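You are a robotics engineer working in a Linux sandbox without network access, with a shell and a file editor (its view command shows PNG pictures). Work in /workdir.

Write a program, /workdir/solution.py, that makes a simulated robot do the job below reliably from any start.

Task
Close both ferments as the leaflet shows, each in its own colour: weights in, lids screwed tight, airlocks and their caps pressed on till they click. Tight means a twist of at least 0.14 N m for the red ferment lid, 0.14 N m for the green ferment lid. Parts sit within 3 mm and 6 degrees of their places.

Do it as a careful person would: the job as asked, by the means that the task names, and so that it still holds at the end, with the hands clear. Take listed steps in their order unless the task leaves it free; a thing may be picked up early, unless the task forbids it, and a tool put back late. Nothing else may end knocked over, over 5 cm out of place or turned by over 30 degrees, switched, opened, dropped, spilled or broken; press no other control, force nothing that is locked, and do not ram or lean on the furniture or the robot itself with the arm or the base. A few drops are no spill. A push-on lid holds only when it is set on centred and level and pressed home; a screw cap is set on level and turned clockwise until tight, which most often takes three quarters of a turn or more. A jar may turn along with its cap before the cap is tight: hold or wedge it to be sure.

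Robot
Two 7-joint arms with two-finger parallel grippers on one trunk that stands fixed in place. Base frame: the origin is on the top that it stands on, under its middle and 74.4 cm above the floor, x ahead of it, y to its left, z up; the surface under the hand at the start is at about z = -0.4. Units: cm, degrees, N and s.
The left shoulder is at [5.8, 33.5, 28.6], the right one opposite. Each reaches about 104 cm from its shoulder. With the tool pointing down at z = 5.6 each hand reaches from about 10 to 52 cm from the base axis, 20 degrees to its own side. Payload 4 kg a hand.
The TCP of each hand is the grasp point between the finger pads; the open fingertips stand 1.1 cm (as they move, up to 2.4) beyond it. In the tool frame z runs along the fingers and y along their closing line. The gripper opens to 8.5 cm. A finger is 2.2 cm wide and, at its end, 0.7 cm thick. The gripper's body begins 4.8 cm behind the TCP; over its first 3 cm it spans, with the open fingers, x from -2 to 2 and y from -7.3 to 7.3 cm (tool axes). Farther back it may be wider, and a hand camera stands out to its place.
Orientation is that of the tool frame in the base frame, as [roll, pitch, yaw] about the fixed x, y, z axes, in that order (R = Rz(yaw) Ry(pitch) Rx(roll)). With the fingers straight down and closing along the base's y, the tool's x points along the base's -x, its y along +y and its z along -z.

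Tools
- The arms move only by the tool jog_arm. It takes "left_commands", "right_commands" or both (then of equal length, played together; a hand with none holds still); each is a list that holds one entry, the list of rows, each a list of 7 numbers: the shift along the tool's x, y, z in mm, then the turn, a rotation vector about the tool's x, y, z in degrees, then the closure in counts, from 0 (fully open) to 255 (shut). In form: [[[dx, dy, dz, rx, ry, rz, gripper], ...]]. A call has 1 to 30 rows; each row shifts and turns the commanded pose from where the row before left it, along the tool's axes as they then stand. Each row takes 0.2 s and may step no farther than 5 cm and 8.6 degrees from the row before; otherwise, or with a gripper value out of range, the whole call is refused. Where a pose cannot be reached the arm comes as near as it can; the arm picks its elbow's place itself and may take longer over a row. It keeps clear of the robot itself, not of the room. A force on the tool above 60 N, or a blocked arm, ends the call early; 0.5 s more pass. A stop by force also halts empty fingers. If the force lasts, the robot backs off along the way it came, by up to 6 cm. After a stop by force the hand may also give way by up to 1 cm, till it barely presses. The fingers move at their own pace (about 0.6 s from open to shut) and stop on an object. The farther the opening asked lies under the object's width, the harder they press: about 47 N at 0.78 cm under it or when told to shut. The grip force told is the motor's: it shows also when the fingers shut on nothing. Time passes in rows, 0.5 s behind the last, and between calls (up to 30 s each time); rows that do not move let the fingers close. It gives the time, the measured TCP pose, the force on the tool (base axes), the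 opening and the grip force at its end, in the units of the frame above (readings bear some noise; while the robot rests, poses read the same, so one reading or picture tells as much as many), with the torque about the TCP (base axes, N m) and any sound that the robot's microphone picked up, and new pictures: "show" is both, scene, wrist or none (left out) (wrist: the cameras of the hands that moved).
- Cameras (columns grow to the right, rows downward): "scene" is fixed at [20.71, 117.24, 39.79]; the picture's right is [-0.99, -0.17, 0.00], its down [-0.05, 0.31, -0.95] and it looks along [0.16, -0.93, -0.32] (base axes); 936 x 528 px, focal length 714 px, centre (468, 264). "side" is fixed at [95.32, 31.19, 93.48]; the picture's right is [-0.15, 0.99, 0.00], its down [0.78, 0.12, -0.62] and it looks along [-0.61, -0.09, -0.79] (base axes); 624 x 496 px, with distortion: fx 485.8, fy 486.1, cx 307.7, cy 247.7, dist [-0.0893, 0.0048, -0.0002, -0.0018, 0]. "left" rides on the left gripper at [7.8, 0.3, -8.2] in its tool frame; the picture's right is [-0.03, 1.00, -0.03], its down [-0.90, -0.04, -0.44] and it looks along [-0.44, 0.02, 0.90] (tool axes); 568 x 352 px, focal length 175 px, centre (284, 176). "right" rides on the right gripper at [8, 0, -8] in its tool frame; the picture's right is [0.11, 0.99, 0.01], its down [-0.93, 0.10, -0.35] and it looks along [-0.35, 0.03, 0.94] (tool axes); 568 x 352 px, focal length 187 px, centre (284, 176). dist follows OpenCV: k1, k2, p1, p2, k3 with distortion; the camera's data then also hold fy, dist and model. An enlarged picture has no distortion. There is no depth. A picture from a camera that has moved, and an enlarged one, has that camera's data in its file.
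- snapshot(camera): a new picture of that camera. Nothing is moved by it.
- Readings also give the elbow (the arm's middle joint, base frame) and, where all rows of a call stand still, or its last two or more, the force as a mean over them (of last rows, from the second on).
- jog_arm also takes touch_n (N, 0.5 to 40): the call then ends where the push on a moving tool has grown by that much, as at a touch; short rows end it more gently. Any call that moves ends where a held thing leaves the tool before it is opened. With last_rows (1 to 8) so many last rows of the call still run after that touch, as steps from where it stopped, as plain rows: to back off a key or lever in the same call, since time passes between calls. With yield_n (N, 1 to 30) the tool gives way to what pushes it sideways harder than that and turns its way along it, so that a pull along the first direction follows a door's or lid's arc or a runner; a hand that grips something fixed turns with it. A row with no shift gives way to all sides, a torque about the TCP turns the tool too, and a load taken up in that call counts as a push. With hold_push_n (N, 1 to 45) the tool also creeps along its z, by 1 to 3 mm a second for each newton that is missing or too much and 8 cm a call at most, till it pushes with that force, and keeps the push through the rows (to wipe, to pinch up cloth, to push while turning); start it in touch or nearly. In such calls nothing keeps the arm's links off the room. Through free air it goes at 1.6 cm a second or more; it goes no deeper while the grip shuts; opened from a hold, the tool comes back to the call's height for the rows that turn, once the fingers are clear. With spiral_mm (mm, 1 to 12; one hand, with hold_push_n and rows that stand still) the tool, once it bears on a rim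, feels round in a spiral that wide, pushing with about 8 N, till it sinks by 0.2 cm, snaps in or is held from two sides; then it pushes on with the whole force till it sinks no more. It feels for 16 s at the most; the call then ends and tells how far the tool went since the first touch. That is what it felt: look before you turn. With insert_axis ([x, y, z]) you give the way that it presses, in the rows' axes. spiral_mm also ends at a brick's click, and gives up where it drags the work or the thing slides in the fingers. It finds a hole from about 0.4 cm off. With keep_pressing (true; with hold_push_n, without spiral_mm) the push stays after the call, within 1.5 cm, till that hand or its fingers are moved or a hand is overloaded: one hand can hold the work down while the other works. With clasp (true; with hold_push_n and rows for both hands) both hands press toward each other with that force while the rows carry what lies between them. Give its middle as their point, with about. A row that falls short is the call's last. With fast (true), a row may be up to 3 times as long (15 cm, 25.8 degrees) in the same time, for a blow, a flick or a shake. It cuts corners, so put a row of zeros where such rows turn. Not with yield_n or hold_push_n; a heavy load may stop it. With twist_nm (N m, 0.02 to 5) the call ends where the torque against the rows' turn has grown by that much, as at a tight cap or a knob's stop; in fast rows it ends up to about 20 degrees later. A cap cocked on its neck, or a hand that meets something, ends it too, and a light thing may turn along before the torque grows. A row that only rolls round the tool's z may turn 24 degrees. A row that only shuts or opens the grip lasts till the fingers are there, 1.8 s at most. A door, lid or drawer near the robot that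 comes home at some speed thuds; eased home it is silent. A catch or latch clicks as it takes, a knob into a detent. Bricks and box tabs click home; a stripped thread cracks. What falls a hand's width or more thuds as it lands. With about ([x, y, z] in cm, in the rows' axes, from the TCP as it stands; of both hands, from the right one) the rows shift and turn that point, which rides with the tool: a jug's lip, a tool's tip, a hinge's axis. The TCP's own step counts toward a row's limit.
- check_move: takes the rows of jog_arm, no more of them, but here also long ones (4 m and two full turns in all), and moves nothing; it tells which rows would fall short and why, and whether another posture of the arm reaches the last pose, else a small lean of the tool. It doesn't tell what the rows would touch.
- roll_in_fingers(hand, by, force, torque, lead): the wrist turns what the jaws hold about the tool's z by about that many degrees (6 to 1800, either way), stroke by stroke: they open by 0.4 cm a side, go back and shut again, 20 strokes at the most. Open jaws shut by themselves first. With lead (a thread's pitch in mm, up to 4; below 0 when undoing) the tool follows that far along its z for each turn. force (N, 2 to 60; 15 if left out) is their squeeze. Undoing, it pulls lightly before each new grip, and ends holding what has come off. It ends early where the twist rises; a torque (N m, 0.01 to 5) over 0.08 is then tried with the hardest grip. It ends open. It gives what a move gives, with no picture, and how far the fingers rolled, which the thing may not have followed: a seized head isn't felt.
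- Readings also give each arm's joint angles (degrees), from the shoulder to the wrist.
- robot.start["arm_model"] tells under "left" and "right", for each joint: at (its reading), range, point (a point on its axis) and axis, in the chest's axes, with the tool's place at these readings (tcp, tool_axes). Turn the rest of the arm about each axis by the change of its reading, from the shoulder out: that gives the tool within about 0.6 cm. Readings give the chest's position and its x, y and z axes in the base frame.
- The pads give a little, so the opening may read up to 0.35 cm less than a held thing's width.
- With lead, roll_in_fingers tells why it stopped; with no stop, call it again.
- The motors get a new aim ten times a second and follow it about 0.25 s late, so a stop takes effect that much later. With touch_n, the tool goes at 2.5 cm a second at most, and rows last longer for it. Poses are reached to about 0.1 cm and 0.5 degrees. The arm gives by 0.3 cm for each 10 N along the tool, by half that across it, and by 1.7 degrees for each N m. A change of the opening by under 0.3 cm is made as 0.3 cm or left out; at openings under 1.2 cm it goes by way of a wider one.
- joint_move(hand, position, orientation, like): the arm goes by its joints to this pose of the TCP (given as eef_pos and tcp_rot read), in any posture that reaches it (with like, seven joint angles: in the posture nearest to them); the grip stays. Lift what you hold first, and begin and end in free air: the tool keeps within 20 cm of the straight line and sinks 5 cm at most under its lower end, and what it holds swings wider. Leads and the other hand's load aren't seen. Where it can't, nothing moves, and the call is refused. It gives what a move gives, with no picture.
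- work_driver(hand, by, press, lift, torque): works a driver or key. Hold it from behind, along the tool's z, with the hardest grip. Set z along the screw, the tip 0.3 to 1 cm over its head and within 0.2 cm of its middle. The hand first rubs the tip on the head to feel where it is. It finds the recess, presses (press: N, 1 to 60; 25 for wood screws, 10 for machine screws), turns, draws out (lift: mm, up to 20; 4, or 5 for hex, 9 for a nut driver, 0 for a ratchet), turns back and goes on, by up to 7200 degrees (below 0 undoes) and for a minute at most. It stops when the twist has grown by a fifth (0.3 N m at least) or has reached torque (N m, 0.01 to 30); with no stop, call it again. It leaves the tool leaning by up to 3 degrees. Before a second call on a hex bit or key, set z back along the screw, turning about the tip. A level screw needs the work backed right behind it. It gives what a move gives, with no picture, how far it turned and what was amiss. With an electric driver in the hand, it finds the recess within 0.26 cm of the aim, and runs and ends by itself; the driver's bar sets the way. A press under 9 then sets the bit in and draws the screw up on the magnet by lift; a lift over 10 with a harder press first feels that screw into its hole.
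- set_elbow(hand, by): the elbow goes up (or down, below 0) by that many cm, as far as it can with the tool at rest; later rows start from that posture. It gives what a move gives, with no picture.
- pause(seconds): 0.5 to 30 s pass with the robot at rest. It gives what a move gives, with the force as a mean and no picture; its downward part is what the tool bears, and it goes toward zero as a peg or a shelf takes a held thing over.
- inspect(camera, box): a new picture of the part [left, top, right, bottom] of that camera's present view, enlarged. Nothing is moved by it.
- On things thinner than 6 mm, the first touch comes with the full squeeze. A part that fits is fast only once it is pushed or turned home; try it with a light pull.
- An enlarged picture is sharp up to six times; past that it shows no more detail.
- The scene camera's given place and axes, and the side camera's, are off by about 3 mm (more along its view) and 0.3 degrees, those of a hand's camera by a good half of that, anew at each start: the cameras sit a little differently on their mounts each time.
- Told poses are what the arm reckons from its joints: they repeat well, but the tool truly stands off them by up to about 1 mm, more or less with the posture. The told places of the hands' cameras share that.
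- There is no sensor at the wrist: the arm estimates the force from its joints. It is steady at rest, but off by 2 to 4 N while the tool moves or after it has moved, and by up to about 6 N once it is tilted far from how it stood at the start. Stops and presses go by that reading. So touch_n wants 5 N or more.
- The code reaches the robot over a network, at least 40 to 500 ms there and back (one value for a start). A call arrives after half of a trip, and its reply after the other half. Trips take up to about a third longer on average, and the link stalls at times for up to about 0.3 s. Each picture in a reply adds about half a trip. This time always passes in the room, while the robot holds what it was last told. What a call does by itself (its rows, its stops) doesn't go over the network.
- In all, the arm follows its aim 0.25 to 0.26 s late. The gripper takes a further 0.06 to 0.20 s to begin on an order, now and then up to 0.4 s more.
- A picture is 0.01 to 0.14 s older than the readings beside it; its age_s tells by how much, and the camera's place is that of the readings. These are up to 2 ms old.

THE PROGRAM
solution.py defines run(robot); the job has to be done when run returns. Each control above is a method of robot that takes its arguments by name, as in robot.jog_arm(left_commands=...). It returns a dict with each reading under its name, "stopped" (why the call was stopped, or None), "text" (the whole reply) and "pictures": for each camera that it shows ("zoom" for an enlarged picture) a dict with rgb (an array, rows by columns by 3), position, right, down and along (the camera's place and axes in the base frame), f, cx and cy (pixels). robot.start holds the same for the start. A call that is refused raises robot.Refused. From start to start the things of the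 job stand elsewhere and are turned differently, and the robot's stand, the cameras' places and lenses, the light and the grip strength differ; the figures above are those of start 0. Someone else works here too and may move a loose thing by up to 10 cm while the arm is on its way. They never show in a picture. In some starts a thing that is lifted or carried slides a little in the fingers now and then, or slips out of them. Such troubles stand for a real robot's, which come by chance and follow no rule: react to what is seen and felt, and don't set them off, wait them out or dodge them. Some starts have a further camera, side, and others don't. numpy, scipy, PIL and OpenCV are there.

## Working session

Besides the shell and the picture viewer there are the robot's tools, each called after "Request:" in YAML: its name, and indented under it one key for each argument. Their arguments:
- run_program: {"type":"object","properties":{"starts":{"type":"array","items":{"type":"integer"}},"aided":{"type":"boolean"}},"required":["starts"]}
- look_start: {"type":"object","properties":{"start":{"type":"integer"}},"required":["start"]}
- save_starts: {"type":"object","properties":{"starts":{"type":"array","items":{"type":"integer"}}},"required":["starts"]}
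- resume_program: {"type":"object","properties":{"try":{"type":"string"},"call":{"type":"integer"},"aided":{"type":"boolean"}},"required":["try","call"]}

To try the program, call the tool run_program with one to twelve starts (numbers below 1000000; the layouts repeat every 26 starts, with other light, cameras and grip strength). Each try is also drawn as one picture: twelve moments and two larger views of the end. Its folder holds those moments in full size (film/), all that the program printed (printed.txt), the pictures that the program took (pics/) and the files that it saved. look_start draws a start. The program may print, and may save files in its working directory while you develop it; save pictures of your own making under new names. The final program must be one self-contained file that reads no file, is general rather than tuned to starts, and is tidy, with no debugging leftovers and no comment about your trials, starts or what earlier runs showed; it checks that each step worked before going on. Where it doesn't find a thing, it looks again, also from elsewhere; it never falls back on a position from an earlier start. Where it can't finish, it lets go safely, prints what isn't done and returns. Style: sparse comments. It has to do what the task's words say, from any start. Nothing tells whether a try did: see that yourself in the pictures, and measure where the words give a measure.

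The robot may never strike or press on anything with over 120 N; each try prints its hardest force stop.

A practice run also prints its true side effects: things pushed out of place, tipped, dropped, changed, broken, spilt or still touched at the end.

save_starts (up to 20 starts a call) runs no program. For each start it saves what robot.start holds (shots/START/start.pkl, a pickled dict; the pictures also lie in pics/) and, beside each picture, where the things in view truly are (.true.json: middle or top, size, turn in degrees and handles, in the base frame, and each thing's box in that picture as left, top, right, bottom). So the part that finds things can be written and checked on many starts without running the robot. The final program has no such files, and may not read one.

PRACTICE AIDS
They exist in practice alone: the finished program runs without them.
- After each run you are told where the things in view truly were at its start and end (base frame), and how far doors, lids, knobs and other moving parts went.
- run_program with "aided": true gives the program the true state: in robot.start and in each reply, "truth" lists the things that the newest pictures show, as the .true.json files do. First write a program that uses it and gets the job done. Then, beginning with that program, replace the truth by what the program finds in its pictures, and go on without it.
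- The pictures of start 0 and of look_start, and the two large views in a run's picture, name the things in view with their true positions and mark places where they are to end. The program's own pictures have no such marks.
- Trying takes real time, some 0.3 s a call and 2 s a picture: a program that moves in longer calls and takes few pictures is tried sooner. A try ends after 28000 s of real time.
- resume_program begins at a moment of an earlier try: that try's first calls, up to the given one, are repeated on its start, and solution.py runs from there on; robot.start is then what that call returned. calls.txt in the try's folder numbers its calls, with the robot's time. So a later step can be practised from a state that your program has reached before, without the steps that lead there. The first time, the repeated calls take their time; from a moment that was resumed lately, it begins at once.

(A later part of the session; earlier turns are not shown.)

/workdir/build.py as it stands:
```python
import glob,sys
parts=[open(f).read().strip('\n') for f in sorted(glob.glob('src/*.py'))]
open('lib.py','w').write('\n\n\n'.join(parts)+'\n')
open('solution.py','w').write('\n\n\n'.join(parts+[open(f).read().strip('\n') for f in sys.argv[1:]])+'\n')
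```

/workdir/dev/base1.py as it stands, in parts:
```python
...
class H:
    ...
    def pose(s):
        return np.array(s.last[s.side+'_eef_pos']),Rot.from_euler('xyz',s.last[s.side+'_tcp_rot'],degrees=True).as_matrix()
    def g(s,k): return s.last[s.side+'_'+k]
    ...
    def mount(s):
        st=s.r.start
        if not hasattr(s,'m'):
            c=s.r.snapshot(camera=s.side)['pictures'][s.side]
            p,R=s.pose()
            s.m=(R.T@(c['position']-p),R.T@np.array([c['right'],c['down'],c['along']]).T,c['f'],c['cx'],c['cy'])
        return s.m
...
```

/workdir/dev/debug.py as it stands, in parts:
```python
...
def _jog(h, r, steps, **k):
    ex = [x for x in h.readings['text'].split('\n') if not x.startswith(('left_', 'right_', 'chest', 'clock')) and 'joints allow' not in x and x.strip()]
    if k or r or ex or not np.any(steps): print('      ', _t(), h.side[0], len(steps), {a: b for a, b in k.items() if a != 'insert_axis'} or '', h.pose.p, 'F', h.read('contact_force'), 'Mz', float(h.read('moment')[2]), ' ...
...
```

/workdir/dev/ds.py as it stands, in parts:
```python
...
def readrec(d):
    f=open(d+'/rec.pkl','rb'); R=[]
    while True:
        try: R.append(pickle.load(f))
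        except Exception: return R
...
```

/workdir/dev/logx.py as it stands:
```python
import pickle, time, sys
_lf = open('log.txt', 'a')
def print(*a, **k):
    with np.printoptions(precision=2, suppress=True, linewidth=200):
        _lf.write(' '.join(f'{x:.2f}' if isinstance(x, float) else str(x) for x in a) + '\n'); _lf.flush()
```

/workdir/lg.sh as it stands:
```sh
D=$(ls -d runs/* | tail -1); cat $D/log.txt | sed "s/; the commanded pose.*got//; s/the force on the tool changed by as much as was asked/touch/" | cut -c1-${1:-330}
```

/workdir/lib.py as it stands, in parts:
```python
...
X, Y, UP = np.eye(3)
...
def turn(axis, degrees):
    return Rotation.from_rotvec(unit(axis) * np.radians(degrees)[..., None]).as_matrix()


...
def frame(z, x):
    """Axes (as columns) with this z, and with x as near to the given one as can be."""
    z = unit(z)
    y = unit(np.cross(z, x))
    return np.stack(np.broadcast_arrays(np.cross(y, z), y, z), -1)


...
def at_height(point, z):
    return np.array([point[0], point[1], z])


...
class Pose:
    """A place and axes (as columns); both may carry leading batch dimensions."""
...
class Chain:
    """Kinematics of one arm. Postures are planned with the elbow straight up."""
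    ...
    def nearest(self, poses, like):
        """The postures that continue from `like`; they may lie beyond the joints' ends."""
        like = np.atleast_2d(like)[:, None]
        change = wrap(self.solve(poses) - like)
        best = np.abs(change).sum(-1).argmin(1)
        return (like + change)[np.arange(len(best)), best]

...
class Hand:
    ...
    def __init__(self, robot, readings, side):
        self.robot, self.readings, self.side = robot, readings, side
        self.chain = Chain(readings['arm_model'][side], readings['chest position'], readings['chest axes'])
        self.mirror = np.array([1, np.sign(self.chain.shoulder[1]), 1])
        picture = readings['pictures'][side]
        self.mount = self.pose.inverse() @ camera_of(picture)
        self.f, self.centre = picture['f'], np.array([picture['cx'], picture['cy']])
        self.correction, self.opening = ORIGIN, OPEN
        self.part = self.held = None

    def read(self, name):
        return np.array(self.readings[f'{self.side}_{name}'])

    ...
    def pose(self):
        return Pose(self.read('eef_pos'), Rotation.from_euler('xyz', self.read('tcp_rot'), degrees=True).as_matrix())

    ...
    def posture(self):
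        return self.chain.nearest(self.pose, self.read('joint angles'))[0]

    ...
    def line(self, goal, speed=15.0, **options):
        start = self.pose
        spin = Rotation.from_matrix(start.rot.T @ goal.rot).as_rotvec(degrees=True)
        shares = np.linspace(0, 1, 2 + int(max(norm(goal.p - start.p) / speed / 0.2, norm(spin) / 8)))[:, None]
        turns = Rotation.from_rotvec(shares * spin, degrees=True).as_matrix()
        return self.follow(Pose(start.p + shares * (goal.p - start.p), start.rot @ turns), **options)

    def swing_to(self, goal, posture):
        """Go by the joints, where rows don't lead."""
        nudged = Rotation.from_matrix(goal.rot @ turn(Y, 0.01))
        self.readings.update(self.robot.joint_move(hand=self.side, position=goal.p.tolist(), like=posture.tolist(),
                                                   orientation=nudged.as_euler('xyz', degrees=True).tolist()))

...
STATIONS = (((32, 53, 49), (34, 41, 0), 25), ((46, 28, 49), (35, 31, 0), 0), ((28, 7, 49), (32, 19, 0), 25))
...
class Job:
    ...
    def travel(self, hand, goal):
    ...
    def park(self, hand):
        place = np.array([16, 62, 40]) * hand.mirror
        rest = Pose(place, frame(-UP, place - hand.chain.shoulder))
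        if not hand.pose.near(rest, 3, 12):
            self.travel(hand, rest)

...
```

```bash
cd /workdir; for s in 10 0; do echo == $s; grep -v '^  File\|^    [a-z~ ]' runs/011_start$s/log.txt | sed "s/; the commanded pose.*got//; s/the force on the tool changed by as much as was asked/touch/" | cut -c1-300; done; echo; grep '^       \[' runs/011_start10/log.txt | cut -c1-420
```

```text
== 10
calib left [-0.01  0.01  0.12] m 0.88
calib right [-0.    0.07 -0.04] m 0.86
[77 91s] survey table -0.43 stand [31.8  19.93 -0.43] 2
[77 91s] 169r == red ferment's jar
   confirm [84 135s] True m 0.69 0.42 0.70 0.68 0.70 at [43.48 41.82  6.49] tilt 0.0 err [ 0.08  0.02 -0.01] true tilt 0
   pick [85 139s] left cost 0.25 lean 0.00 tooltilt 0.00 open 8.20  [ 22.  24.  49. 110. -22.  56.  22.]
   taken m 0.64
   carrier [96 155s]  m 0.74 0.75 moved [-0.01  0.07  0.07] 
   load [98 157s] m 0.51 0.51 moved [-0.01  0.03  0.01] 0.17 at [33.82 25.14 11.13] tilt 0.2 err [ 0.02  0.04 -0.07] true tilt 0
   DONE [107 171s] true foot on carrier [-0.02  0.06  0.21] tilt 0 yaw -118.00 None
[107 171s] 285r == green ferment's jar
   confirm [113 181s] True m 0.71 0.43 0.71 0.63 0.71 at [ 30.72 -27.65   6.47] tilt 0.0 err [ 0.02 -0.05 -0.03] true tilt 0
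   pick [114 183s] left cost 0.42 lean 0.00 tooltilt 0.00 open 8.20  [ 75.  55.  22.  44. -18.  83.   0.]
   taken m 0.58
   carrier [125 202s]  m 0.79 0.76 moved [-0.05 -0.09  0.  ] 
   load [127 205s] m 0.50 0.50 moved [ 0.01 -0.01  0.13] 0.27 at [30.54 14.46 11.  ] tilt 0.2 err [ 0.04 -0.04 -0.1 ] true tilt 0
   DONE [136 218s] true foot on carrier [0.01 0.06 0.21] tilt 0 yaw -88.00 None
[136 218s] 363r == red ferment's weight
   confirm [140 224s] True m 0.79 0.66 0.78 0.77 at [28.6  40.52  1.69] tilt 32.5 err [-0.    0.02 -0.11] true tilt 33
   pick [141 226s] left cost 4.73 lean 40.00 tooltilt 14.06 open 3.58 STAGE [  6.  24.  48. 128. -28.  53.  50.]
   taken m 0.73
   load [149 236s] m 0.66 0.70 moved [0.03 0.01 0.14] 2.54 at [28.51 40.49  6.56] tilt 30.1 err [-0.09 -0.01 -0.04] true tilt 32
   confirm [160 256s] True m 0.84 0.79 0.84 0.84 0.83 at [35.25 -0.06  0.9 ] tilt 0.0 err [ 0.05 -0.06 -0.1 ] true tilt 0
   pick [161 259s] left cost 0.28 lean 0.00 tooltilt 0.00 open 3.58  [ 69.  33.  30. 104. -21.  48.  16.]
   taken m 0.83
   carrier [172 273s]  m 0.61 0.59 moved [ 0.09 -0.01  0.09] at [33.91 25.23  6.68] tilt 0.0 err [ 0.11 -0.07 -0.12] true tilt 0
   load [174 275s] m 0.85 0.85 moved [-0.11 -0.   -0.03] 1.09 at [33.96 25.25 16.31] tilt 1.2 err [ 0.06 -0.05 -0.09] true tilt 0
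   DONE [182 289s] true foot on carrier [ 0.2  -0.1   7.85] tilt 0 yaw 72.00 -118.00
[182 289s] 477r == green ferment's weight
   confirm [187 302s] True m 0.80 0.59 0.80 0.83 at [ 37.56 -13.93   1.76] tilt 28.5 err [ 0.06 -0.03  0.06] true tilt 29
   pick [188 304s] right cost 0.77 lean 0.00 tooltilt 28.53 open 3.58  [165. -63. 114.  86.  34.  85.  67.]
   taken m 0.82
   SWING [196 316s] [36.9  -5.45 19.43] [21.98 14.44 21.49] [71.23 30.29  0.   83.09  0.   66.62 46.71] [175.5 -63.2  91.7  87.2  44.4  95.8  36.4]
REFUSED joint_move it found no way there; nothing moved
Traceback (most recent call last):
Refused: it found no way there; nothing moved

== 0
calib left [-0.2  -0.16  0.01] m 0.88
calib right [ 0.02 -0.06  0.19] m 0.88
[77 74s] survey table -0.24 stand [23.54  6.37 -0.24] 2
[77 74s] 152r == red ferment's jar
   confirm [84 116s] True m 0.72 0.38 0.72 0.70 0.71 at [38.2  38.55  6.52] tilt 0.0 err [ 0.1   0.05 -0.08] true tilt 0
   pick [85 118s] left cost 0.28 lean 0.00 tooltilt 0.00 open 8.20  [ 13.  13.  27. 120.  -8.  49.   3.]
   taken m 0.65
   carrier [96 133s]  m 0.72 0.73 moved [ 0.07 -0.11 -0.03] 
   load [98 136s] m 0.56 0.56 moved [-0.07  0.02  0.  ] 0.39 at [27.24 10.68 11.31] tilt 0.5 err [ 0.04 -0.02  0.01] true tilt 0
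   DONE [107 149s] true foot on carrier [-0.    0.04  0.22] tilt 0 yaw -154.00 None
[107 149s] 257r == green ferment's jar
   confirm [113 156s] True m 0.70 0.37 0.70 0.64 0.69 at [ 27.56 -31.22   6.5 ] tilt 0.0 err [ 0.06 -0.02 -0.1 ] true tilt 0
   pick [114 158s] left cost 0.44 lean 0.00 tooltilt 0.00 open 8.20  [ 71.  60.  -0.  32.   0.  88. -12.]
   taken m 0.58
   carrier [125 173s]  m 0.75 0.76 moved [ 0.02 -0.03  0.06] 
   load [127 175s] m 0.47 0.47 moved [-0.15 -0.05 -0.04] 0.73 at [20.88  1.45 11.37] tilt 0.8 err [ 0.08 -0.05 -0.03] true tilt 1
   DONE [135 186s] true foot on carrier [-0.01  0.02  0.16] tilt 0 yaw -108.00 None
[135 186s] 321r == red ferment's weight
   confirm [139 191s] True m 0.83 0.73 0.83 0.78 0.82 at [24.23 36.61  2.24] tilt 0.0 err [0.13 0.01 0.04] true tilt 0
   pick [140 194s] left cost 4.36 lean 20.00 tooltilt 20.00 open 3.58 STAGE [  7.  22.  26. 126. -10.  54.  10.]
   taken m 0.81
   load [148 202s] m 0.77 0.77 moved [-0.08 -0.01  0.02] 1.36 at [24.07 36.66  7.21] tilt 1.2 err [-0.03  0.06  0.01] true tilt 1
   confirm [159 217s] True m 0.86 0.77 0.86 0.85 0.86 at [33.08 25.26  1.08] tilt 0.0 err [0.08 0.06 0.08] true tilt 0
   pick [160 218s] left cost 0.51 lean 0.00 tooltilt 0.00 open 3.58  [ 22.  15.   7. 132.  -4.  33.  18.]
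   taken m 0.86
   carrier [171 231s]  m 0.67 0.65 moved [ 0.05 -0.05  0.16] at [27.15 10.61  6.84] tilt 0.0 err [ 0.05 -0.09 -0.06] true tilt 0
   load [173 232s] m 0.82 0.82 moved [-0.02  0.    0.04] 1.40 at [27.15 10.55 16.37] tilt 1.4 err [ 0.05 -0.05 -0.03] true tilt 0
   DONE [180 243s] true foot on carrier [0.1  0.   7.75] tilt 0 yaw -13.00 -153.00
[180 243s] 415r == green ferment's weight
   confirm [184 249s] True m 0.87 0.90 0.87 0.84 0.86 at [ 18.39 -30.12   2.18] tilt 0.0 err [ 0.09 -0.02 -0.02] true tilt 0
   pick [185 251s] left cost 4.54 lean 20.00 tooltilt 20.00 open 3.58 STAGE [ 61.  42. -19.  87.   4.  35.  29.]
   taken m 0.82
   load [193 259s] m 0.83 0.83 moved [ 0.07  0.01 -0.06] 0.55 at [ 18.49 -30.17   7.32] tilt 0.5 err [ 0.09 -0.07  0.02] true tilt 0
   confirm [203 272s] True m 0.87 0.86 0.87 0.86 0.86 at [ 27.77 -30.92   2.24] tilt 0.0 err [ 0.07 -0.02  0.04] true tilt 0
   pick [204 274s] left cost 0.42 lean 0.00 tooltilt 0.00 open 3.58  [70. 61. -4. 39.  4. 80.  2.]
Trying again: the green ferment's weight has moved.
   SWING [214 288s] [ 18.33 -22.72  30.13] [ 17.77 -23.99  29.96] [78.2  39.5   0.   50.76  0.   89.74 41.79] [ 72.8  38.3 -10.3  53.4   6.2  89.   13.8]
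REFUSED joint_move it found no way there; nothing moved
Traceback (most recent call last):
<run_path>.Setback: the green ferment's weight has moved

During handling of the above exception, another exception occurred:

Traceback (most recent call last):
Refused: it found no way there; nothing moved


       [6 18s] l 1  [26.01 51.16 39.02] F [ 3.7  1.3 -1. ] Mz -0.27 w 8.52 0.10 j7 57 
       [43 59s] r 1  [ 26.28 -51.17  39.32] F [-0.9 -0.2  0.7] Mz -0.03 w 8.52 0.10 j7 45 
       [90 146s] l 9 {'touch_n': 8} [43.39 41.93  9.79] F [ 2.3 -0.8  0.6] Mz 0.09 w 8.25 0.00 j7 29 
       [91 147s] l 1  [43.36 41.86  9.8 ] F [ 2.4 -1.1  0.6] Mz 0.03 w 5.88 40.60 j7 29 
       [102 165s] l 12 {'touch_n': 8} [33.78 25.26 10.1 ] F [ 0.7 -0.9 -2.9] Mz 0.10 w 5.88 40.80 j7 26 ["stopped in row 12 (left hand): the force on the tool changed by as much as was asked; the commanded pose now lies on the row's line, as far along as the tool got"] short 0.18
       [103 166s] l 2 {'touch_n': 8} [33.81 25.31 10.09] F [ 1.3 -1.5 -4.6] Mz -0.04 w 5.88 40.40 j7 25 ["stopped in row 2 (left hand): the force on the tool changed by as much as was asked; the commanded pose now lies on the row's line, as far along as the tool got"] short 0.17
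       [104 168s] l 2 {'touch_n': 8} [33.81 25.33 10.09] F [ 1.5 -1.9 -3.5] Mz -0.05 w 5.88 40.40 j7 26 ["stopped in row 2 (left hand): the force on the tool changed by as much as was asked; the commanded pose now lies on the row's line, as far along as the tool got"] short 0.17
       [105 169s] l 1  [33.82 25.33 10.09] F [ 1.7 -1.8 -0.5] Mz -0.06 w 7.24 0.10 j7 26 
       [119 190s] l 9 {'touch_n': 8} [ 30.74 -27.59   9.87] F [0.6 0.5 1.1] Mz -0.05 w 8.25 0.00 j7 2 
       [120 192s] l 1  [ 30.7  -27.62   9.91] F [-1.5 -0.1  0.3] Mz 0.01 w 6.00 40.50 j7 2 
       [131 212s] l 13 {'touch_n': 8} [30.48 14.42 10.23] F [ 0.9 -0.5 -1.7] Mz 0.09 w 6.00 40.00 j7 27 ["stopped in row 13 (left hand): the force on the tool changed by as much as was asked; the commanded pose now lies on the row's line, as far along as the tool got"] short 0.19
       [132 214s] l 2 {'touch_n': 8} [30.5  14.43 10.23] F [ 1.5 -0.3 -2.2] Mz 0.06 w 6.00 40.20 j7 27 ["stopped in row 2 (left hand): the force on the tool changed by as much as was asked; the commanded pose now lies on the row's line, as far along as the tool got"] short 0.19
       [133 215s] l 2 {'touch_n': 8} [30.54 14.45 10.25] F [ 0.5 -0.6 -2.1] Mz 0.00 w 6.00 40.30 j7 28 ["stopped in row 2 (left hand): the force on the tool changed by as much as was asked; the commanded pose now lies on the row's line, as far along as the tool got"] short 0.21
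       [134 216s] l 1  [30.46 14.43 10.26] F [ 0.7 -1.  -0.3] Mz 0.01 w 7.40 0.00 j7 27 
       [146 232s] l 5 {'touch_n': 8} [28.23 40.97  4.27] F [2.7 2.1 0.1] Mz 0.11 w 3.52 0.10 j7 65 
       [147 234s] l 1  [28.19 40.99  4.42] F [1.1 1.8 3. ] Mz 0.07 w 1.39 31.70 j7 65 
       [152 245s] l 8 {'touch_n': 6} [36.11 -0.48  3.45] F [ 2.8 -0.5 -1.4] Mz 0.19 w 1.39 31.60 j7 4 ["stopped in row 8 (left hand): the force on the tool changed by as much as was asked; the commanded pose now lies on the row's line, as far along as the tool got"] short -9.13
       [153 247s] l 2 {'touch_n': 6} [36.11 -0.49  3.44] F [ 3.  -0.6 -1.2] Mz 0.18 w 1.39 31.60 j7 4 ["stopped in row 2 (left hand): the force on the tool changed by as much as was asked; the commanded pose now lies on the row's line, as far along as the tool got"] short -9.14
       [154 248s] l 2 {'touch_n': 6} [36.11 -0.49  3.44] F [ 2.9 -0.5 -1.3] Mz 0.19 w 1.39 31.50 j7 4 ["stopped in row 2 (left hand): the force on the tool changed by as much as was asked; the commanded pose now lies on the row's line, as far along as the tool got"] short -9.14
       [155 250s] l 1  [36.11 -0.49  3.44] F [ 2.8 -0.7 -1.6] Mz 0.19 w 3.84 0.10 j7 4 
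       [166 265s] l 4 {'touch_n': 8} [35.26 -0.09  3.69] F [1.6 0.5 0. ] Mz 0.05 w 3.60 0.00 j7 20 
       [167 266s] l 1  [35.24 -0.07  3.68] F [1.5 0.5 0.3] Mz 0.02 w 1.39 32.50 j7 20 
       [178 284s] l 19 {'touch_n': 8} [33.97 25.38 12.97] F [-0.2  1.5  1. ] Mz 0.11 w 1.39 33.20 j7 21 ["stopped in row 19 (left hand): the force on the tool changed by as much as was asked; the commanded pose now lies on the row's line, as far along as the tool got"] short 0.12
       [179 285s] l 2 {'touch_n': 8} [34.07 25.23 12.97] F [-0.4  3.   5.7] Mz 0.03 w 1.39 32.80 j7 21  short 0.12
       [180 287s] l 1  [34.05 25.22 12.98] F [-0.8  1.  -0.4] Mz -0.06 w 1.89 0.00 j7 21 
       [193 310s] r 4 {'touch_n': 8} [ 38.83 -14.03   4.21] F [1.4 0.  0. ] Mz -0.19 w 3.64 0.10 j7 62 
       [194 311s] r 1  [ 38.82 -14.06   4.19] F [1.1 0.1 0.1] Mz -0.16 w 1.36 32.40 j7 62 
       [196 316s] r 12  [36.9  -5.45 19.43] F [ 0.2 -0.6 -1.2] Mz -0.11 w 1.36 32.90 j7 36 ['right hand out of reach, approached as far as the arm can: row 6 (row 6: joint 1 at its end (1 is at the shoulder); short by 3.0 cm and 3.0 degrees)']
```

View /workdir/runs/011_start10/film.png

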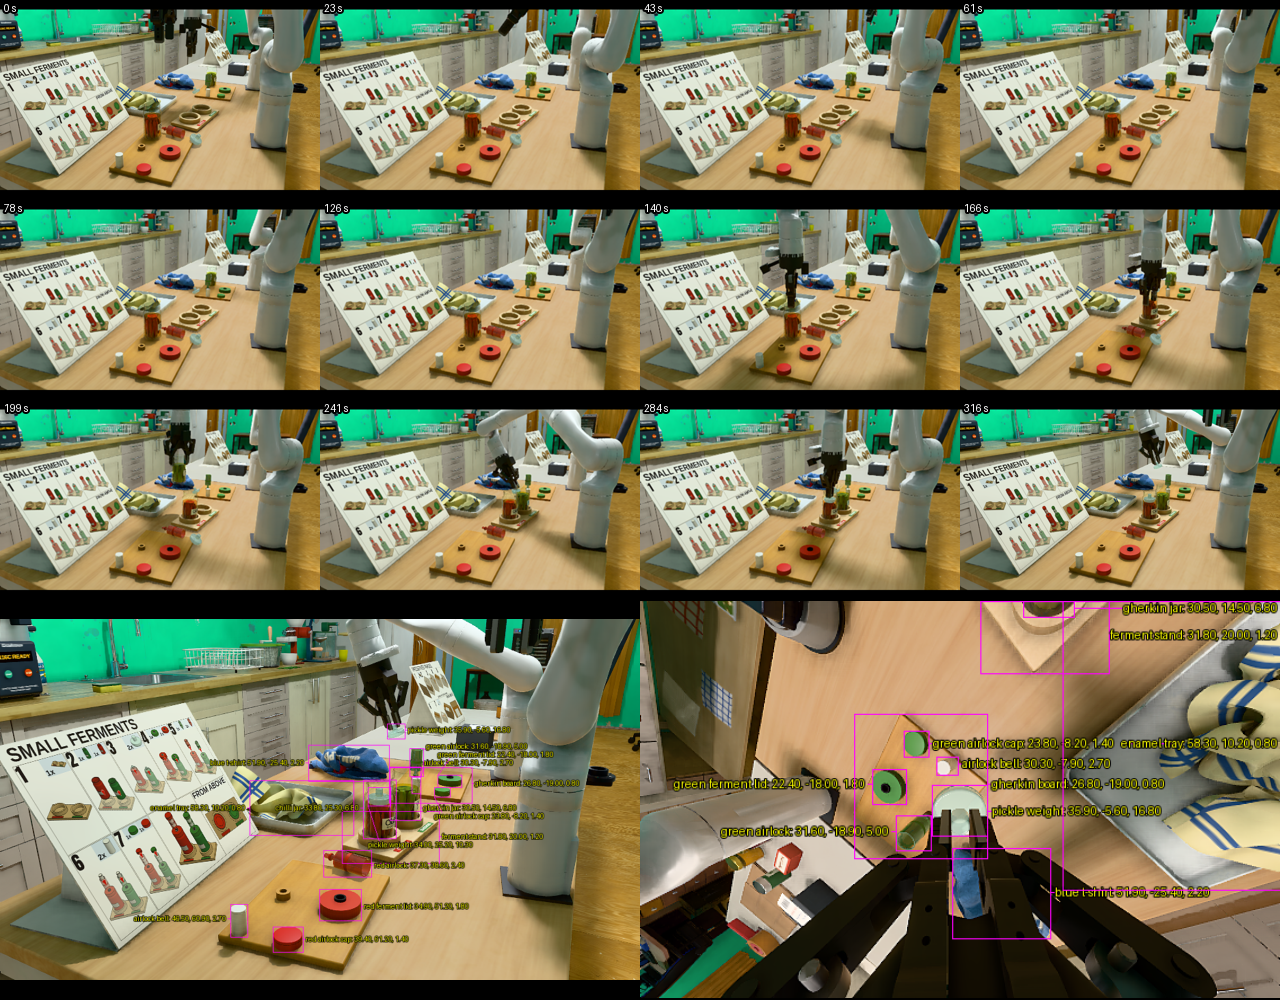

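```bash
cd /workdir; cat > tmp/j.py <<'E'
from dev.ds import *
R=readrec(sys.argv[1]); side=sys.argv[2]; a,b=(int(sys.argv[3]),int(sys.argv[4])) if len(sys.argv)>3 else (0,9999)
st=R[0][2]; ch=Chain(st['arm_model'][side],st['chest position'],st['chest axes']); last=None
for n,(name,kw,r) in enumerate(R):
    q=r.get(side+'_joint angles')
    if q is not None and a<=n<=b and (last is None or np.abs(np.subtract(q,last)).max()>8):
        last=q; P=Pose(np.array(r[side+'_eef_pos']),Rotation.from_euler('xyz',r[side+'_tcp_rot'],degrees=True).as_matrix())
        print(n,P.p.round(),np.round(q),np.round(r[side+'_elbow']),ch.nearest(P,q)[0].round(),[x[:150] for x in r['text'].split('\n') if 'reach' in x])
print(ch.upper,ch.fore,ch.wrist,ch.shoulder)
E
./py tmp/j.py runs/011_start10 right; ./py tmp/j.py runs/011_start10 left 0 160; ./py tmp/j.py runs/011_start0 left 205 220; grep -n "SWING" -B3 runs/011_start0/log.txt | cut -c1-400
```

```text
0 [37.  4. 24.] [ 50.  28.  -0.  83.   0.  70. 130.] [ 19. -18.  66.] [ 50.  28.   0.  83.   0.  70. 130.] []
2 [37.  5. 37.] [ 49.  25.  -2.  63.   1.  92. 129.] [ 18. -20.  67.] [ 50.  25.   0.  63.   0.  92. 130.] []
3 [ 24. -61.  40.] [-2.  2. 58. 88. -2. 91. 18.] [  8. -34.  71.] [-57.   2.   0.  87.  -0.  91.  16.] []
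4 [ 16. -62.  40.] [-7. -5. 60. 92.  4. 91. -5.] [  3. -33.  70.] [-71.  -1.   0.  90.   0.  91.   0.] []
42 [ 26. -51.  39.] [ 14. -13.  62.  98.  -7.  89.  45.] [ -3. -36.  70.] [-62.  -4.   0.  97. -17.  93.  60.] []
50 [ 31. -51.  38.] [ 11. -27.  58. 115. -14.  63.  47.] [-12. -37.  66.] [-76.  -8.   0. 114. -40.  80.  81.] []
52 [ 24. -51.  38.] [  3. -35.  55. 116.  -8.  69.  48.] [-18. -35.  63.] [-93.  -9.  -0. 115. -37.  90.  93.] []
54 [ 31. -58.  38.] [ 27. -27.  77. 106. -11.  66.  51.] [-10. -42.  66.] [-78.   2.   0. 105. -39.  81.  83.] []
56 [ 38. -29.  41.] [116.  -6. 100.  86.   9.  96. -16.] [  9. -36.  71.] [ 10.   3.   0.  85.   3.  95. -10.] []
63 [ 31. -29.  41.] [116.  18. 130.  95. -10.  98.  14.] [  2. -20.  68.] [ 12.  -6.   0.  94.   3.  95. -12.] []
65 [ 38. -36.  41.] [110.  -3. 111.  87.   7.  95.   1.] [  8. -34.  71.] [-2.  3.  0. 85.  4. 95.  3.] []
67 [ 23. -10.  39.] [152.  23. 110.  96.  -1.  91. -39.] [ -8. -24.  67.] [ 74.   0.   0.  94.  18.  95. -72.] []
72 [ 27. -10.  38.] [161.  36. 119. 111.   4.  65. -40.] [-17. -24.  62.] [ 86.  -2.   0. 109.  40.  85. -90.] []
74 [ 20. -10.  38.] [170.  42. 121. 111.   2.  73. -43.] [-22. -26.  59.] [ 101.   -1.    0.  109.   37.   93. -101.] []
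76 [ 27. -17.  38.] [164.  42. 137. 119.  -1.  62. -22.] [-21. -24.  59.] [ 85. -12.   0. 118.  41.  85. -87.] []
78 [ 16. -62.  40.] [ 79.   2. 156.  91.  -1.  91.   6.] [  8. -32.  71.] [-71.  -1.   0.  90.   0.  91.   0.] []
184 [ 33. -15.  17.] [159. -49. 111. 103.  23.  77.  50.] [ 36. -43.  56.] [ 22.  30.   0. 101. -14.  75.  91.] []
186 [ 43. -15.  11.] [165. -61. 118.  86.  31.  83.  56.] [ 42. -41.  49.] [ 18.  45.   0.  84. -12.  77.  94.] []
188 [ 43. -14.  11.] [165. -63. 114.  86.  34.  85.  67.] [ 42. -42.  48.] [ 19.  45.   0.  84. -11.  78. 107.] []
189 [ 40. -14.   6.] [165. -66. 117.  93.  37.  76.  64.] [ 43. -42.  46.] [ 20.  48.   0.  91. -12.  68. 108.] []
196 [37. -5. 19.] [176. -63.  92.  87.  44.  96.  36.] [ 43. -35.  48.] [35. 33.  0. 86. -8. 79. 87.] ['right hand out of reach, approached as far as the arm can: row 6 (row 6: joint 1 at its end (1 is at the shoulder); short by 3.0 cm and 3.0 degrees)']
42.076990251843 31.434907481492573 [  0.01   0.01 -30.95] [  5.99 -32.99  28.58]
0 [36. 54. 35.] [ -14.    7.   24.   92.   -3.   82. -142.] [11. 35. 70.] [ -35.    7.   -0.   91.   -0.   82. -145.] []
5 [26. 51. 39.] [-26.  -5.  32.  98. -15.  91.  57.] [ 2. 32. 71.] [-62.  -4.   0.  98. -17.  92.  61.] []
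13 [31. 51. 38.] [-28. -12.  39. 115. -34.  73.  72.] [-2. 30. 70.] [-76.  -8.   0. 114. -40.  80.  81.] []
17 [31. 58. 37.] [-27.   1.  53. 106. -40.  82.  84.] [ 7. 34. 71.] [-78.   2.   0. 105. -39.  81.  83.] []
19 [37. 29. 41.] [19.  3.  9. 86.  3. 95. -9.] [ 8. 33. 71.] [ 10.   3.  -0.  86.   3.  95. -10.] []
26 [31. 29. 41.] [ 20.  -7.   6.  94.   4.  96. -14.] [ 1. 35. 70.] [ 13.  -7.  -0.  94.   3.  96. -13.] []
28 [38. 36. 41.] [13.  2. 16. 86.  3. 95.  3.] [ 8. 33. 71.] [-2.  2. -0. 86.  4. 95.  3.] []
30 [22. 10. 39.] [ 52.   1. -22.  94.  18.  94. -73.] [ 7. 33. 71.] [ 74.   0.   0.  95.  18.  94. -72.] []
35 [27. 10. 38.] [ 57.  -1. -29. 109.  40.  84. -89.] [ 6. 34. 71.] [ 86.  -2.  -0. 110.  40.  85. -90.] []
37 [20. 10. 38.] [  63.   -1.  -36.  109.   36.   92. -100.] [ 6. 34. 71.] [ 101.   -2.    0.  110.   36.   93. -101.] []
39 [27. 17. 38.] [ 58. -12. -21. 118.  38.  80. -82.] [ 2. 41. 70.] [ 86. -12.  -0. 118.  41.  85. -88.] []
41 [16. 62. 40.] [ 5. -9. 68. 92.  8. 91. -9.] [ 0. 34. 70.] [-72.  -1.   0.  91.  -0.  90.   1.] []
79 [44. 32. 24.] [ 39.  16.  48. 106. -14.  64.  -1.] [16. 26. 69.] [  1.  13.  -0. 104.  -0.  62. -16.] []
81 [34. 42. 24.] [ 32.   2.  52. 120.  -2.  59.   6.] [ 8. 33. 71.] [-18.   2.   0. 118.  -0.  59.   3.] []
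83 [44. 42. 18.] [ 22.  24.  49. 111. -22.  54.  22.] [22. 27. 67.] [-14.  19.  -0. 110.   0.  51.  -1.] []
90 [43. 42. 10.] [ 16.  32.  41. 116. -31.  43.  30.] [28. 28. 64.] [-14.  28.   0. 115.   0.  37.  -1.] []
93 [28. 19. 17.] [ 64.   6.  35. 131.  -5.  44.  -9.] [ 8. 29. 70.] [ 32.   5.  -0. 130.  -0.  44. -15.] []
95 [34. 34. 17.] [ 40.   9.  48. 129. -10.  45.  31.] [12. 29. 70.] [ -2.   8.   0. 127.  -0.  45.  19.] []
97 [34. 25. 14.] [ 50.  14.  41. 130. -14.  41.  18.] [13. 25. 69.] [ 15.  12.  -0. 128.  -0.  39.   2.] []
102 [34. 25. 10.] [ 43.  20.  35. 133. -23.  32.  27.] [17. 23. 68.] [ 15.  19.  -0. 132.  -0.  29.   2.] []
106 [34. 25. 18.] [ 51.   9.  41. 127.  -8.  46.  12.] [11. 28. 70.] [ 15.   8.  -0. 126.  -0.  46.   2.] []
108 [ 38. -21.  24.] [ 68.  49.  22.  47. -16.  88.   9.] [19.  4. 56.] [60. 48. -0. 46.  0. 86.  1.] []
110 [ 24. -21.  24.] [ 84.  38.  24.  66. -15.  78.  -1.] [10.  7. 61.] [ 71.  38.  -0.  66.  -0.  76. -11.] []
112 [ 31. -28.  18.] [ 75.  55.  22.  43. -18.  84.   0.] [16. -0. 52.] [68. 55.  0. 42. -0. 83. -8.] []
119 [ 31. -28.  10.] [ 76.  59.  22.  51. -20.  73.   2.] [16. -2. 50.] [68. 58.  0. 51. -0. 71. -7.] []
122 [41. 14. 22.] [ 52.  18.  31. 104. -10.  61.  30.] [15. 23. 69.] [ 28.  17.  -0. 104.   0.  60.  19.] []
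124 [22. 15. 17.] [ 70.   3.  22. 133.  -2.  44.   1.] [ 7. 31. 71.] [ 49.   3.  -0. 132.   0.  44.  -2.] []
126 [31. 14. 14.] [ 60.  15.  28. 126. -11.  41.  22.] [12. 24. 69.] [ 37.  14.   0. 125.   0.  41.  10.] []
131 [30. 14. 10.] [ 56.  21.  24. 129. -16.  33.  27.] [15. 21. 68.] [ 37.  20.  -0. 129.   0.  31.  10.] []
135 [31. 14. 17.] [ 60.  11.  27. 123.  -7.  48.  19.] [11. 26. 70.] [ 36.  11.   0. 122.  -0.  47.  11.] []
137 [29. 33. 18.] [ 32.   8.  50. 129. -18.  57.  17.] [12. 30. 70.] [-12.   7.  -0. 128. -12.  55.   8.] []
139 [29. 43. 12.] [  6.  24.  48. 129. -28.  52.  50.] [24. 32. 67.] [-31.  19.  -0. 127.  -9.  45.  26.] []
142 [29. 41.  6.] [ -0.  32.  41. 134. -40.  42.  62.] [29. 34. 64.] [-31.  28.   0. 133. -14.  32.  31.] []
150 [36. -1.  9.] [ 55.  62.  29.  63. -27.  99.   4.] [28.  3. 48.] [ 43.  60.   0.  62.  -8.  95. -11.] []
157 [35. 10. 18.] [ 64.  19.  34. 113. -14.  52.  21.] [13. 21. 68.] [ 38.  17.   0. 112.  -0.  50.   7.] []
159 [35.  0. 12.] [ 69.  33.  30. 104. -21.  48.  16.] [15. 12. 64.] [ 48.  31.  -0. 104.   0.  46.  -3.] []
42.075704045354996 31.44191463529745 [  0.    -0.02 -30.95] [ 6.01 33.01 28.58]
205 [ 28. -31.   7.] [70. 63. -5. 45.  4. 72.  2.] [20. -2. 48.] [71. 63. -0. 45.  0. 72.  4.] []
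212 [ 20. -17.  30.] [ 80.  29.  10.  70.  -4.  82. -71.] [10. 13. 65.] [ 75.  29.   0.  69.   0.  81. -75.] []
214 [ 18. -23.  30.] [ 73.  38. -10.  53.   6.  89.  14.] [14.  8. 62.] [77. 38.  0. 54. -0. 89. 18.] ['left hand out of reach, approached as far as the arm can: row 14 (row 14: the arm would meet the other arm; short by 0.4 cm and 7.0 degrees)']
42.07472933127414 31.4355422490911 [  0.    -0.02 -30.95] [ 6.   32.99 28.59]
65-       [209 278s] l 1  [ 27.76 -30.89   6.96] F [ 2.3  0.  -0.9] Mz -0.18 w 5.00 0.10 j7 2 
66-       [211 281s] l 1  [ 27.7  -30.88  13.02] F [ 3.5 -0.4 -1.6] Mz -0.08 w 8.48 0.10 j7 2 
67-       [214 288s] l 16  [ 18.33 -22.72  30.13] F [ 2.7 -1.6  0.1] Mz -0.04 w 8.48 0.00 j7 13 ['left hand out of reach, approached as far as the arm can: row 14 (row 14: the arm would meet the other arm; short by 0.4 cm and 7.0 degrees)']
68:   SWING [214 288s] [ 18.33 -22.72  30.13] [ 17.77 -23.99  29.96] [78.2  39.5   0.   50.76  0.   89.74 41.79] [ 72.8  38.3 -10.3  53.4   6.2  89.   13.8]
```

```bash
cd /workdir; cat > dev/e5.py <<'E'
def run(robot):
    j = Job(robot); j.world.table = -0.4
    def show(t, h): print(t, f"{j.readings['clock']:.1f}", h.pose.p, h.read('joint angles').round(), h.posture.round(), [x[:200] for x in j.readings['text'].split('\n') if not x.startswith(('left_', 'right_', 'chest', 'clock')) and 'joints allow' not in x and x.strip()])
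    def elbow(h):
        try: j.readings.update(robot.set_elbow(hand=h.side, by=20)); show(' elbow', h)
        except robot.Refused as e: print('refused', e)
    def unwind(h):
        try: h.swing_to(h.pose, h.posture); show(' unwind', h)
        except robot.Refused as e: print('refused', e)
    for h in j.hands: h.line(Pose(at_height(h.pose.p, 37), h.pose.rot))
    l, h = j.hands
    j.park(l); show('park', l); elbow(l); unwind(l)
    j.park(h); show('park', h)
    for k, (eye, aim, pitch) in enumerate(STATIONS):
        eye, rot = eye * h.mirror, frame(np.subtract(aim, eye) * h.mirror, X) @ turn(Y, 10)
        j.travel(h, Pose(eye - rot @ h.mount.p, rot)); show('station', h)
        rot = rot @ turn(Y, pitch)
        for shift in (0, -7 * X, 7 * Y * h.mirror): h.line(Pose(eye + shift - rot @ h.mount.p, rot))
        show('stereo', h)
        if k != 1: elbow(h)
        unwind(h)
    for p in ((30, -20, 22), (25, -50, 22), (45, -45, 20), (30, -30, 25), (20, -10, 25), (35, 10, 20), (14, -76, 40), (30, -20, 22), (30, 20, 22)):
        p = np.array(p, float); j.travel(h, Pose(p, frame(-UP, p - h.chain.shoulder))); show('go', h)
        if abs(h.read('joint angles')[2]) > 20: elbow(h)
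    print(robot.check_move(right_commands=[[[0,0,-50,0,0,0,0],[600,0,0,0,0,0,0]]]))
    print(robot.check_move(right_commands=[[[0,0,-50,0,0,0,0]]]))
E
python3 build.py dev/logx.py dev/e5.py
```

```text
(no output)
```

Request:
run_program:
  starts: [10]
  aided: true

```text
start 10: the program ran to its end; ended at 94 s after 40 calls; force stops 0; side effects: none; picture: runs/012_start10/film.png
truly, at the start (base frame, cm): ferment stand middle [31.8, 20.0, 1.2], turned -107.0 degrees; chilli jar middle [43.4, 41.8, 6.5], turned -86.0 degrees; pickle weight middle [28.6, 40.5, 1.8], turned 89.0 degrees; airlock bell middle [46.5, 60.9, 2.7], turned -140.0 degrees; gherkin jar middle [30.7, -27.6, 6.5], turned -102.0 degrees; pickle weight middle [37.5, -13.9, 1.7], turned 73.0 degrees; airlock bell middle [30.3, -7.9, 2.7], turned 60.0 degrees; red ferment lid middle [34.9, 51.2, 1.8], turned -95.0 degrees; red airlock middle [37.4, 38.9, 2.4], turned -59.0 degrees; red airlock cap middle [39.4, 61.2, 1.4], turned 68.0 degrees; green ferment lid middle [22.4, -18.0, 1.8], turned -96.0 degrees; green airlock middle [31.5, -18.9, 5.0], turned -96.0 degrees; green airlock cap middle [23.8, -8.3, 1.4], turned -100.0 degrees; enamel tray middle [58.3, 10.2, 0.8], turned -98.0 degrees; butter muslin middle [60.7, 13.2, 2.8], its own corners [[48.2, 17.5, 3.5], [55.6, 6.3, 0.0], [59.9, 1.7, 1.6], [60.7, 13.8, 6.2]], 28% lying open; chilli board middle [39.3, 50.4, 0.8], turned -95.0 degrees
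truly, at the end (base frame, cm): ferment stand middle [31.8, 20.0, 1.2], turned -107.0 degrees; chilli jar middle [43.4, 41.8, 6.5], turned -86.0 degrees; pickle weight middle [28.6, 40.5, 1.8], turned 89.0 degrees; airlock bell middle [46.5, 60.9, 2.7], turned -140.0 degrees; gherkin jar middle [30.7, -27.6, 6.5], turned -102.0 degrees; pickle weight middle [37.5, -13.9, 1.7], turned 73.0 degrees; airlock bell middle [30.3, -7.9, 2.7], turned 60.0 degrees; red ferment lid middle [34.9, 51.2, 1.8], turned -95.0 degrees; red airlock middle [37.4, 38.9, 2.4], turned -59.0 degrees; red airlock cap middle [39.4, 61.2, 1.4], turned 68.0 degrees; green ferment lid middle [22.4, -18.0, 1.8], turned -96.0 degrees; green airlock middle [31.5, -18.9, 5.0], turned -96.0 degrees; green airlock cap middle [23.8, -8.3, 1.4], turned -100.0 degrees; butter muslin middle [60.7, 13.2, 2.8], its own corners [[48.2, 17.5, 3.5], [55.6, 6.3, 0.0], [59.9, 1.7, 1.6], [60.7, 13.8, 6.2]], 28% lying open; enamel tray middle [58.3, 10.2, 0.8], turned -98.0 degrees; chilli board middle [39.3, 50.4, 0.8], turned -95.0 degrees
```

```bash
cd /workdir; ./lg.sh 700 2>/dev/null || bash lg.sh 700
```

```text
park 6.6 [15.9  61.99 40.06] [-34.  -2.  36.  91.   1.  91.  -1.] [-72.  -1.  -0.  90.  -0.  91.   1.] []
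 elbow 7.8 [15.97 62.   40.02] [-34.  -2.  36.  91.   1.  91.  -1.] [-71.  -1.   0.  90.   0.  91.   0.] ['left hand out of reach, approached as far as the arm can: row 1']
 unwind 10.3 [15.97 61.99 40.  ] [-46.  -2.  24.  91.   1.  91.  -0.] [-71.  -1.   0.  90.   0.  91.   0.] []
park 18.9 [ 16.06 -62.05  40.01] [-8. -5. 59. 92.  4. 91. -4.] [-71.  -1.   0.  90.   0.  91.   0.] []
station 21.7 [ 26.22 -51.12  39.24] [ 12. -12.  60.  99.  -8.  89.  46.] [-62.  -4.   0.  97. -17.  93.  60.] []
stereo 26.6 [ 30.96 -57.8   37.69] [ 26. -26.  78. 107. -13.  66.  54.] [-79.   2.   0. 105. -40.  81.  83.] []
 elbow 28.6 [ 30.93 -57.84  37.72] [ 15.  -7.  88. 107. -33.  76.  77.] [-79.   2.   0. 105. -40.  81.  83.] ['right hand out of reach, approached as far as the arm can: row 1']
 unwind 33.6 [ 30.98 -57.85  37.72] [-73.   1.   6. 105. -40.  81.  83.] [-79.   2.  -0. 105. -40.  81.  83.] []
station 37.0 [ 37.68 -29.07  40.86] [ -6.   4. -17.  85.   4.  95. -11.] [ 10.   3.  -0.  85.   3.  95. -10.] []
stereo 42.0 [ 37.85 -36.07  40.96] [-12.   3. -10.  85.   4.  95.   2.] [-2.  3.  0. 85.  4. 95.  2.] []
 unwind 43.4 [ 37.85 -36.07  40.96] [-12.   3. -10.  85.   4.  95.   2.] [-2.  3.  0. 85.  4. 95.  2.] []
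station 45.9 [22.52 -9.87 39.27] [ 31.   2. -44.  93.  19.  95. -73.] [ 74.   0.   0.  94.  18.  95. -72.] []
stereo 50.6 [ 27.36 -17.29  37.97] [ 36. -15. -36. 117.  34.  76. -75.] [ 85. -12.  -0. 118.  41.  85. -88.] []
 elbow 52.5 [ 27.33 -17.23  37.95] [ 58. -12. -21. 117.  38.  80. -82.] [ 85. -12.  -0. 118.  41.  85. -88.] ['right hand out of reach, approached as far as the arm can: row 1']
 unwind 54.8 [ 27.31 -17.25  37.95] [ 88. -12.   2. 118.  41.  86. -88.] [ 85. -12.   0. 118.  41.  85. -88.] []
go 57.6 [ 30.05 -20.02  22.  ] [ 67.   1.  40. 123.  -1.  56.   2.] [ 28.   2.  -0. 122.   0.  56.  -0.] []
 elbow 58.8 [ 30.04 -20.02  22.01] [ 67.   1.  40. 123.  -1.  56.   2.] [ 28.   2.  -0. 122.   0.  56.  -0.] ['right hand out of reach, approached as far as the arm can: row 1']
go 61.8 [ 24.98 -49.93  21.94] [ 37.  -8.  74. 127.  10.  56. -11.] [-42.  -1.   0. 125.  -0.  56.   0.] []
 elbow 62.9 [ 25.02 -49.9   21.93] [ 37.  -8.  73. 127.  10.  56. -11.] [-42.  -1.   0. 125.   0.  56.  -0.] ['right hand out of reach, approached as far as the arm can: row 1']
go 65.5 [ 45.04 -44.98  19.98] [ 24.  28.  59. 104. -27.  64.  28.] [-17.  20.   0. 103.  -0.  57.   0.] []
 elbow 67.8 [ 45.02 -45.    20.02] [  2.  21.  26. 104. -11.  58.  11.] [-17.  20.   0. 103.  -0.  57.   0.] ['right hand out of reach, approached as far as the arm can: row 1']
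go 70.0 [ 29.88 -30.03  25.02] [ 21.  -6.  13. 123.   2.  62.  -2.] [  7.  -5.   0. 123.   0.  62.   0.] []
go 73.1 [ 20.15 -10.03  25.01] [ 44.  -1. -14. 119.  -0.  62.   1.] [ 58.  -1.  -0. 119.   0.  62.   0.] []
go 75.5 [34.93 10.03 19.9 ] [ 49.  34. -12.  80.   7.  66.  -5.] [56. 33.  0. 81.  0. 66.  0.] []
go 82.3 [ 13.86 -76.06  39.88] [-55.  19.  38.  70. -11.  95.  11.] [-80.  17.  -0.  69.   0.  94.   0.] []
 elbow 83.5 [ 13.88 -76.    39.9 ] [-55.  19.  38.  70. -11.  95.  11.] [-80.  17.  -0.  69.   0.  94.   0.] ['right hand out of reach, approached as far as the arm can: row 1']
go 88.4 [ 30.03 -19.93  22.03] [ 15.   2. -14. 122.   1.  56.  -1.] [ 28.   2.  -0. 122.   0.  56.   0.] []
go 91.4 [30.12 19.97 22.13] [ 55.  43. -23.  61.  16.  78. -10.] [65. 41.  0. 62.  0. 77. -0.] []
 elbow 92.9 [30.11 19.9  22.15] [ 59.  42. -12.  62.   8.  77.  -5.] [65. 41.  0. 62. -0. 77.  0.] ['right hand out of reach, approached as far as the arm can: row 1']
{'stopped': None, 'text': 'right hand would fall short: row 2 (row 2: joint 4 at its end (1 is at the shoulder); short by 50.7 cm and 0.0 degrees; no clear posture reaches the last pose from here)', 'right hand would fall short': 'row 2 (row 2: joint 4 at its end (1 is at the shoulder); short by 50.7 cm and 0.0 degrees; no clear posture reaches the last pose from here)', 'truth': [{'name': 'ferment stand', 'centre': [31.8, 20.0, 1.2], 'size': [22.4, 11.0, 3.3], 'yaw': -107.0, 'tilt': 0, 'foot_top_z': [-0.4, 2.9]}, {'name': 'chilli jar', 'centre': [43.4, 41.8, 6.5], 'size': [6.0, 6.0, 11.5], 'yaw': -86.0, 'tilt': 0, 'foot_top_z': [0.8, 12.3]}, {'name': 'pickle weight', 'centre': [28.6, 40.5, 
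{'stopped': None, 'text': 'every row is in reach', 'every row is in reach': '', 'truth': [{'name': 'ferment stand', 'centre': [31.8, 20.0, 1.2], 'size': [22.4, 11.0, 3.3], 'yaw': -107.0, 'tilt': 0, 'foot_top_z': [-0.4, 2.9]}, {'name': 'chilli jar', 'centre': [43.4, 41.8, 6.5], 'size': [6.0, 6.0, 11.5], 'yaw': -86.0, 'tilt': 0, 'foot_top_z': [0.8, 12.3]}, {'name': 'pickle weight', 'centre': [28.6, 40.5, 1.8], 'size': [4.3, 4.3, 2.8], 'yaw': 89.0, 'tilt': 33, 'foot_top_z': [-0.6, 4.3]}, {'name': 'airlock bell', 'centre': [46.5, 60.9, 2.7], 'size': [2.1, 2.1, 3.8], 'yaw': -140.0, 'tilt': 0, 'foot_top_z': [0.8, 4.6]}, {'name': 'gherkin jar', 'centre': [30.7, -27.6, 6.5], 'size': [6.0, 6.0, 11.5]
```

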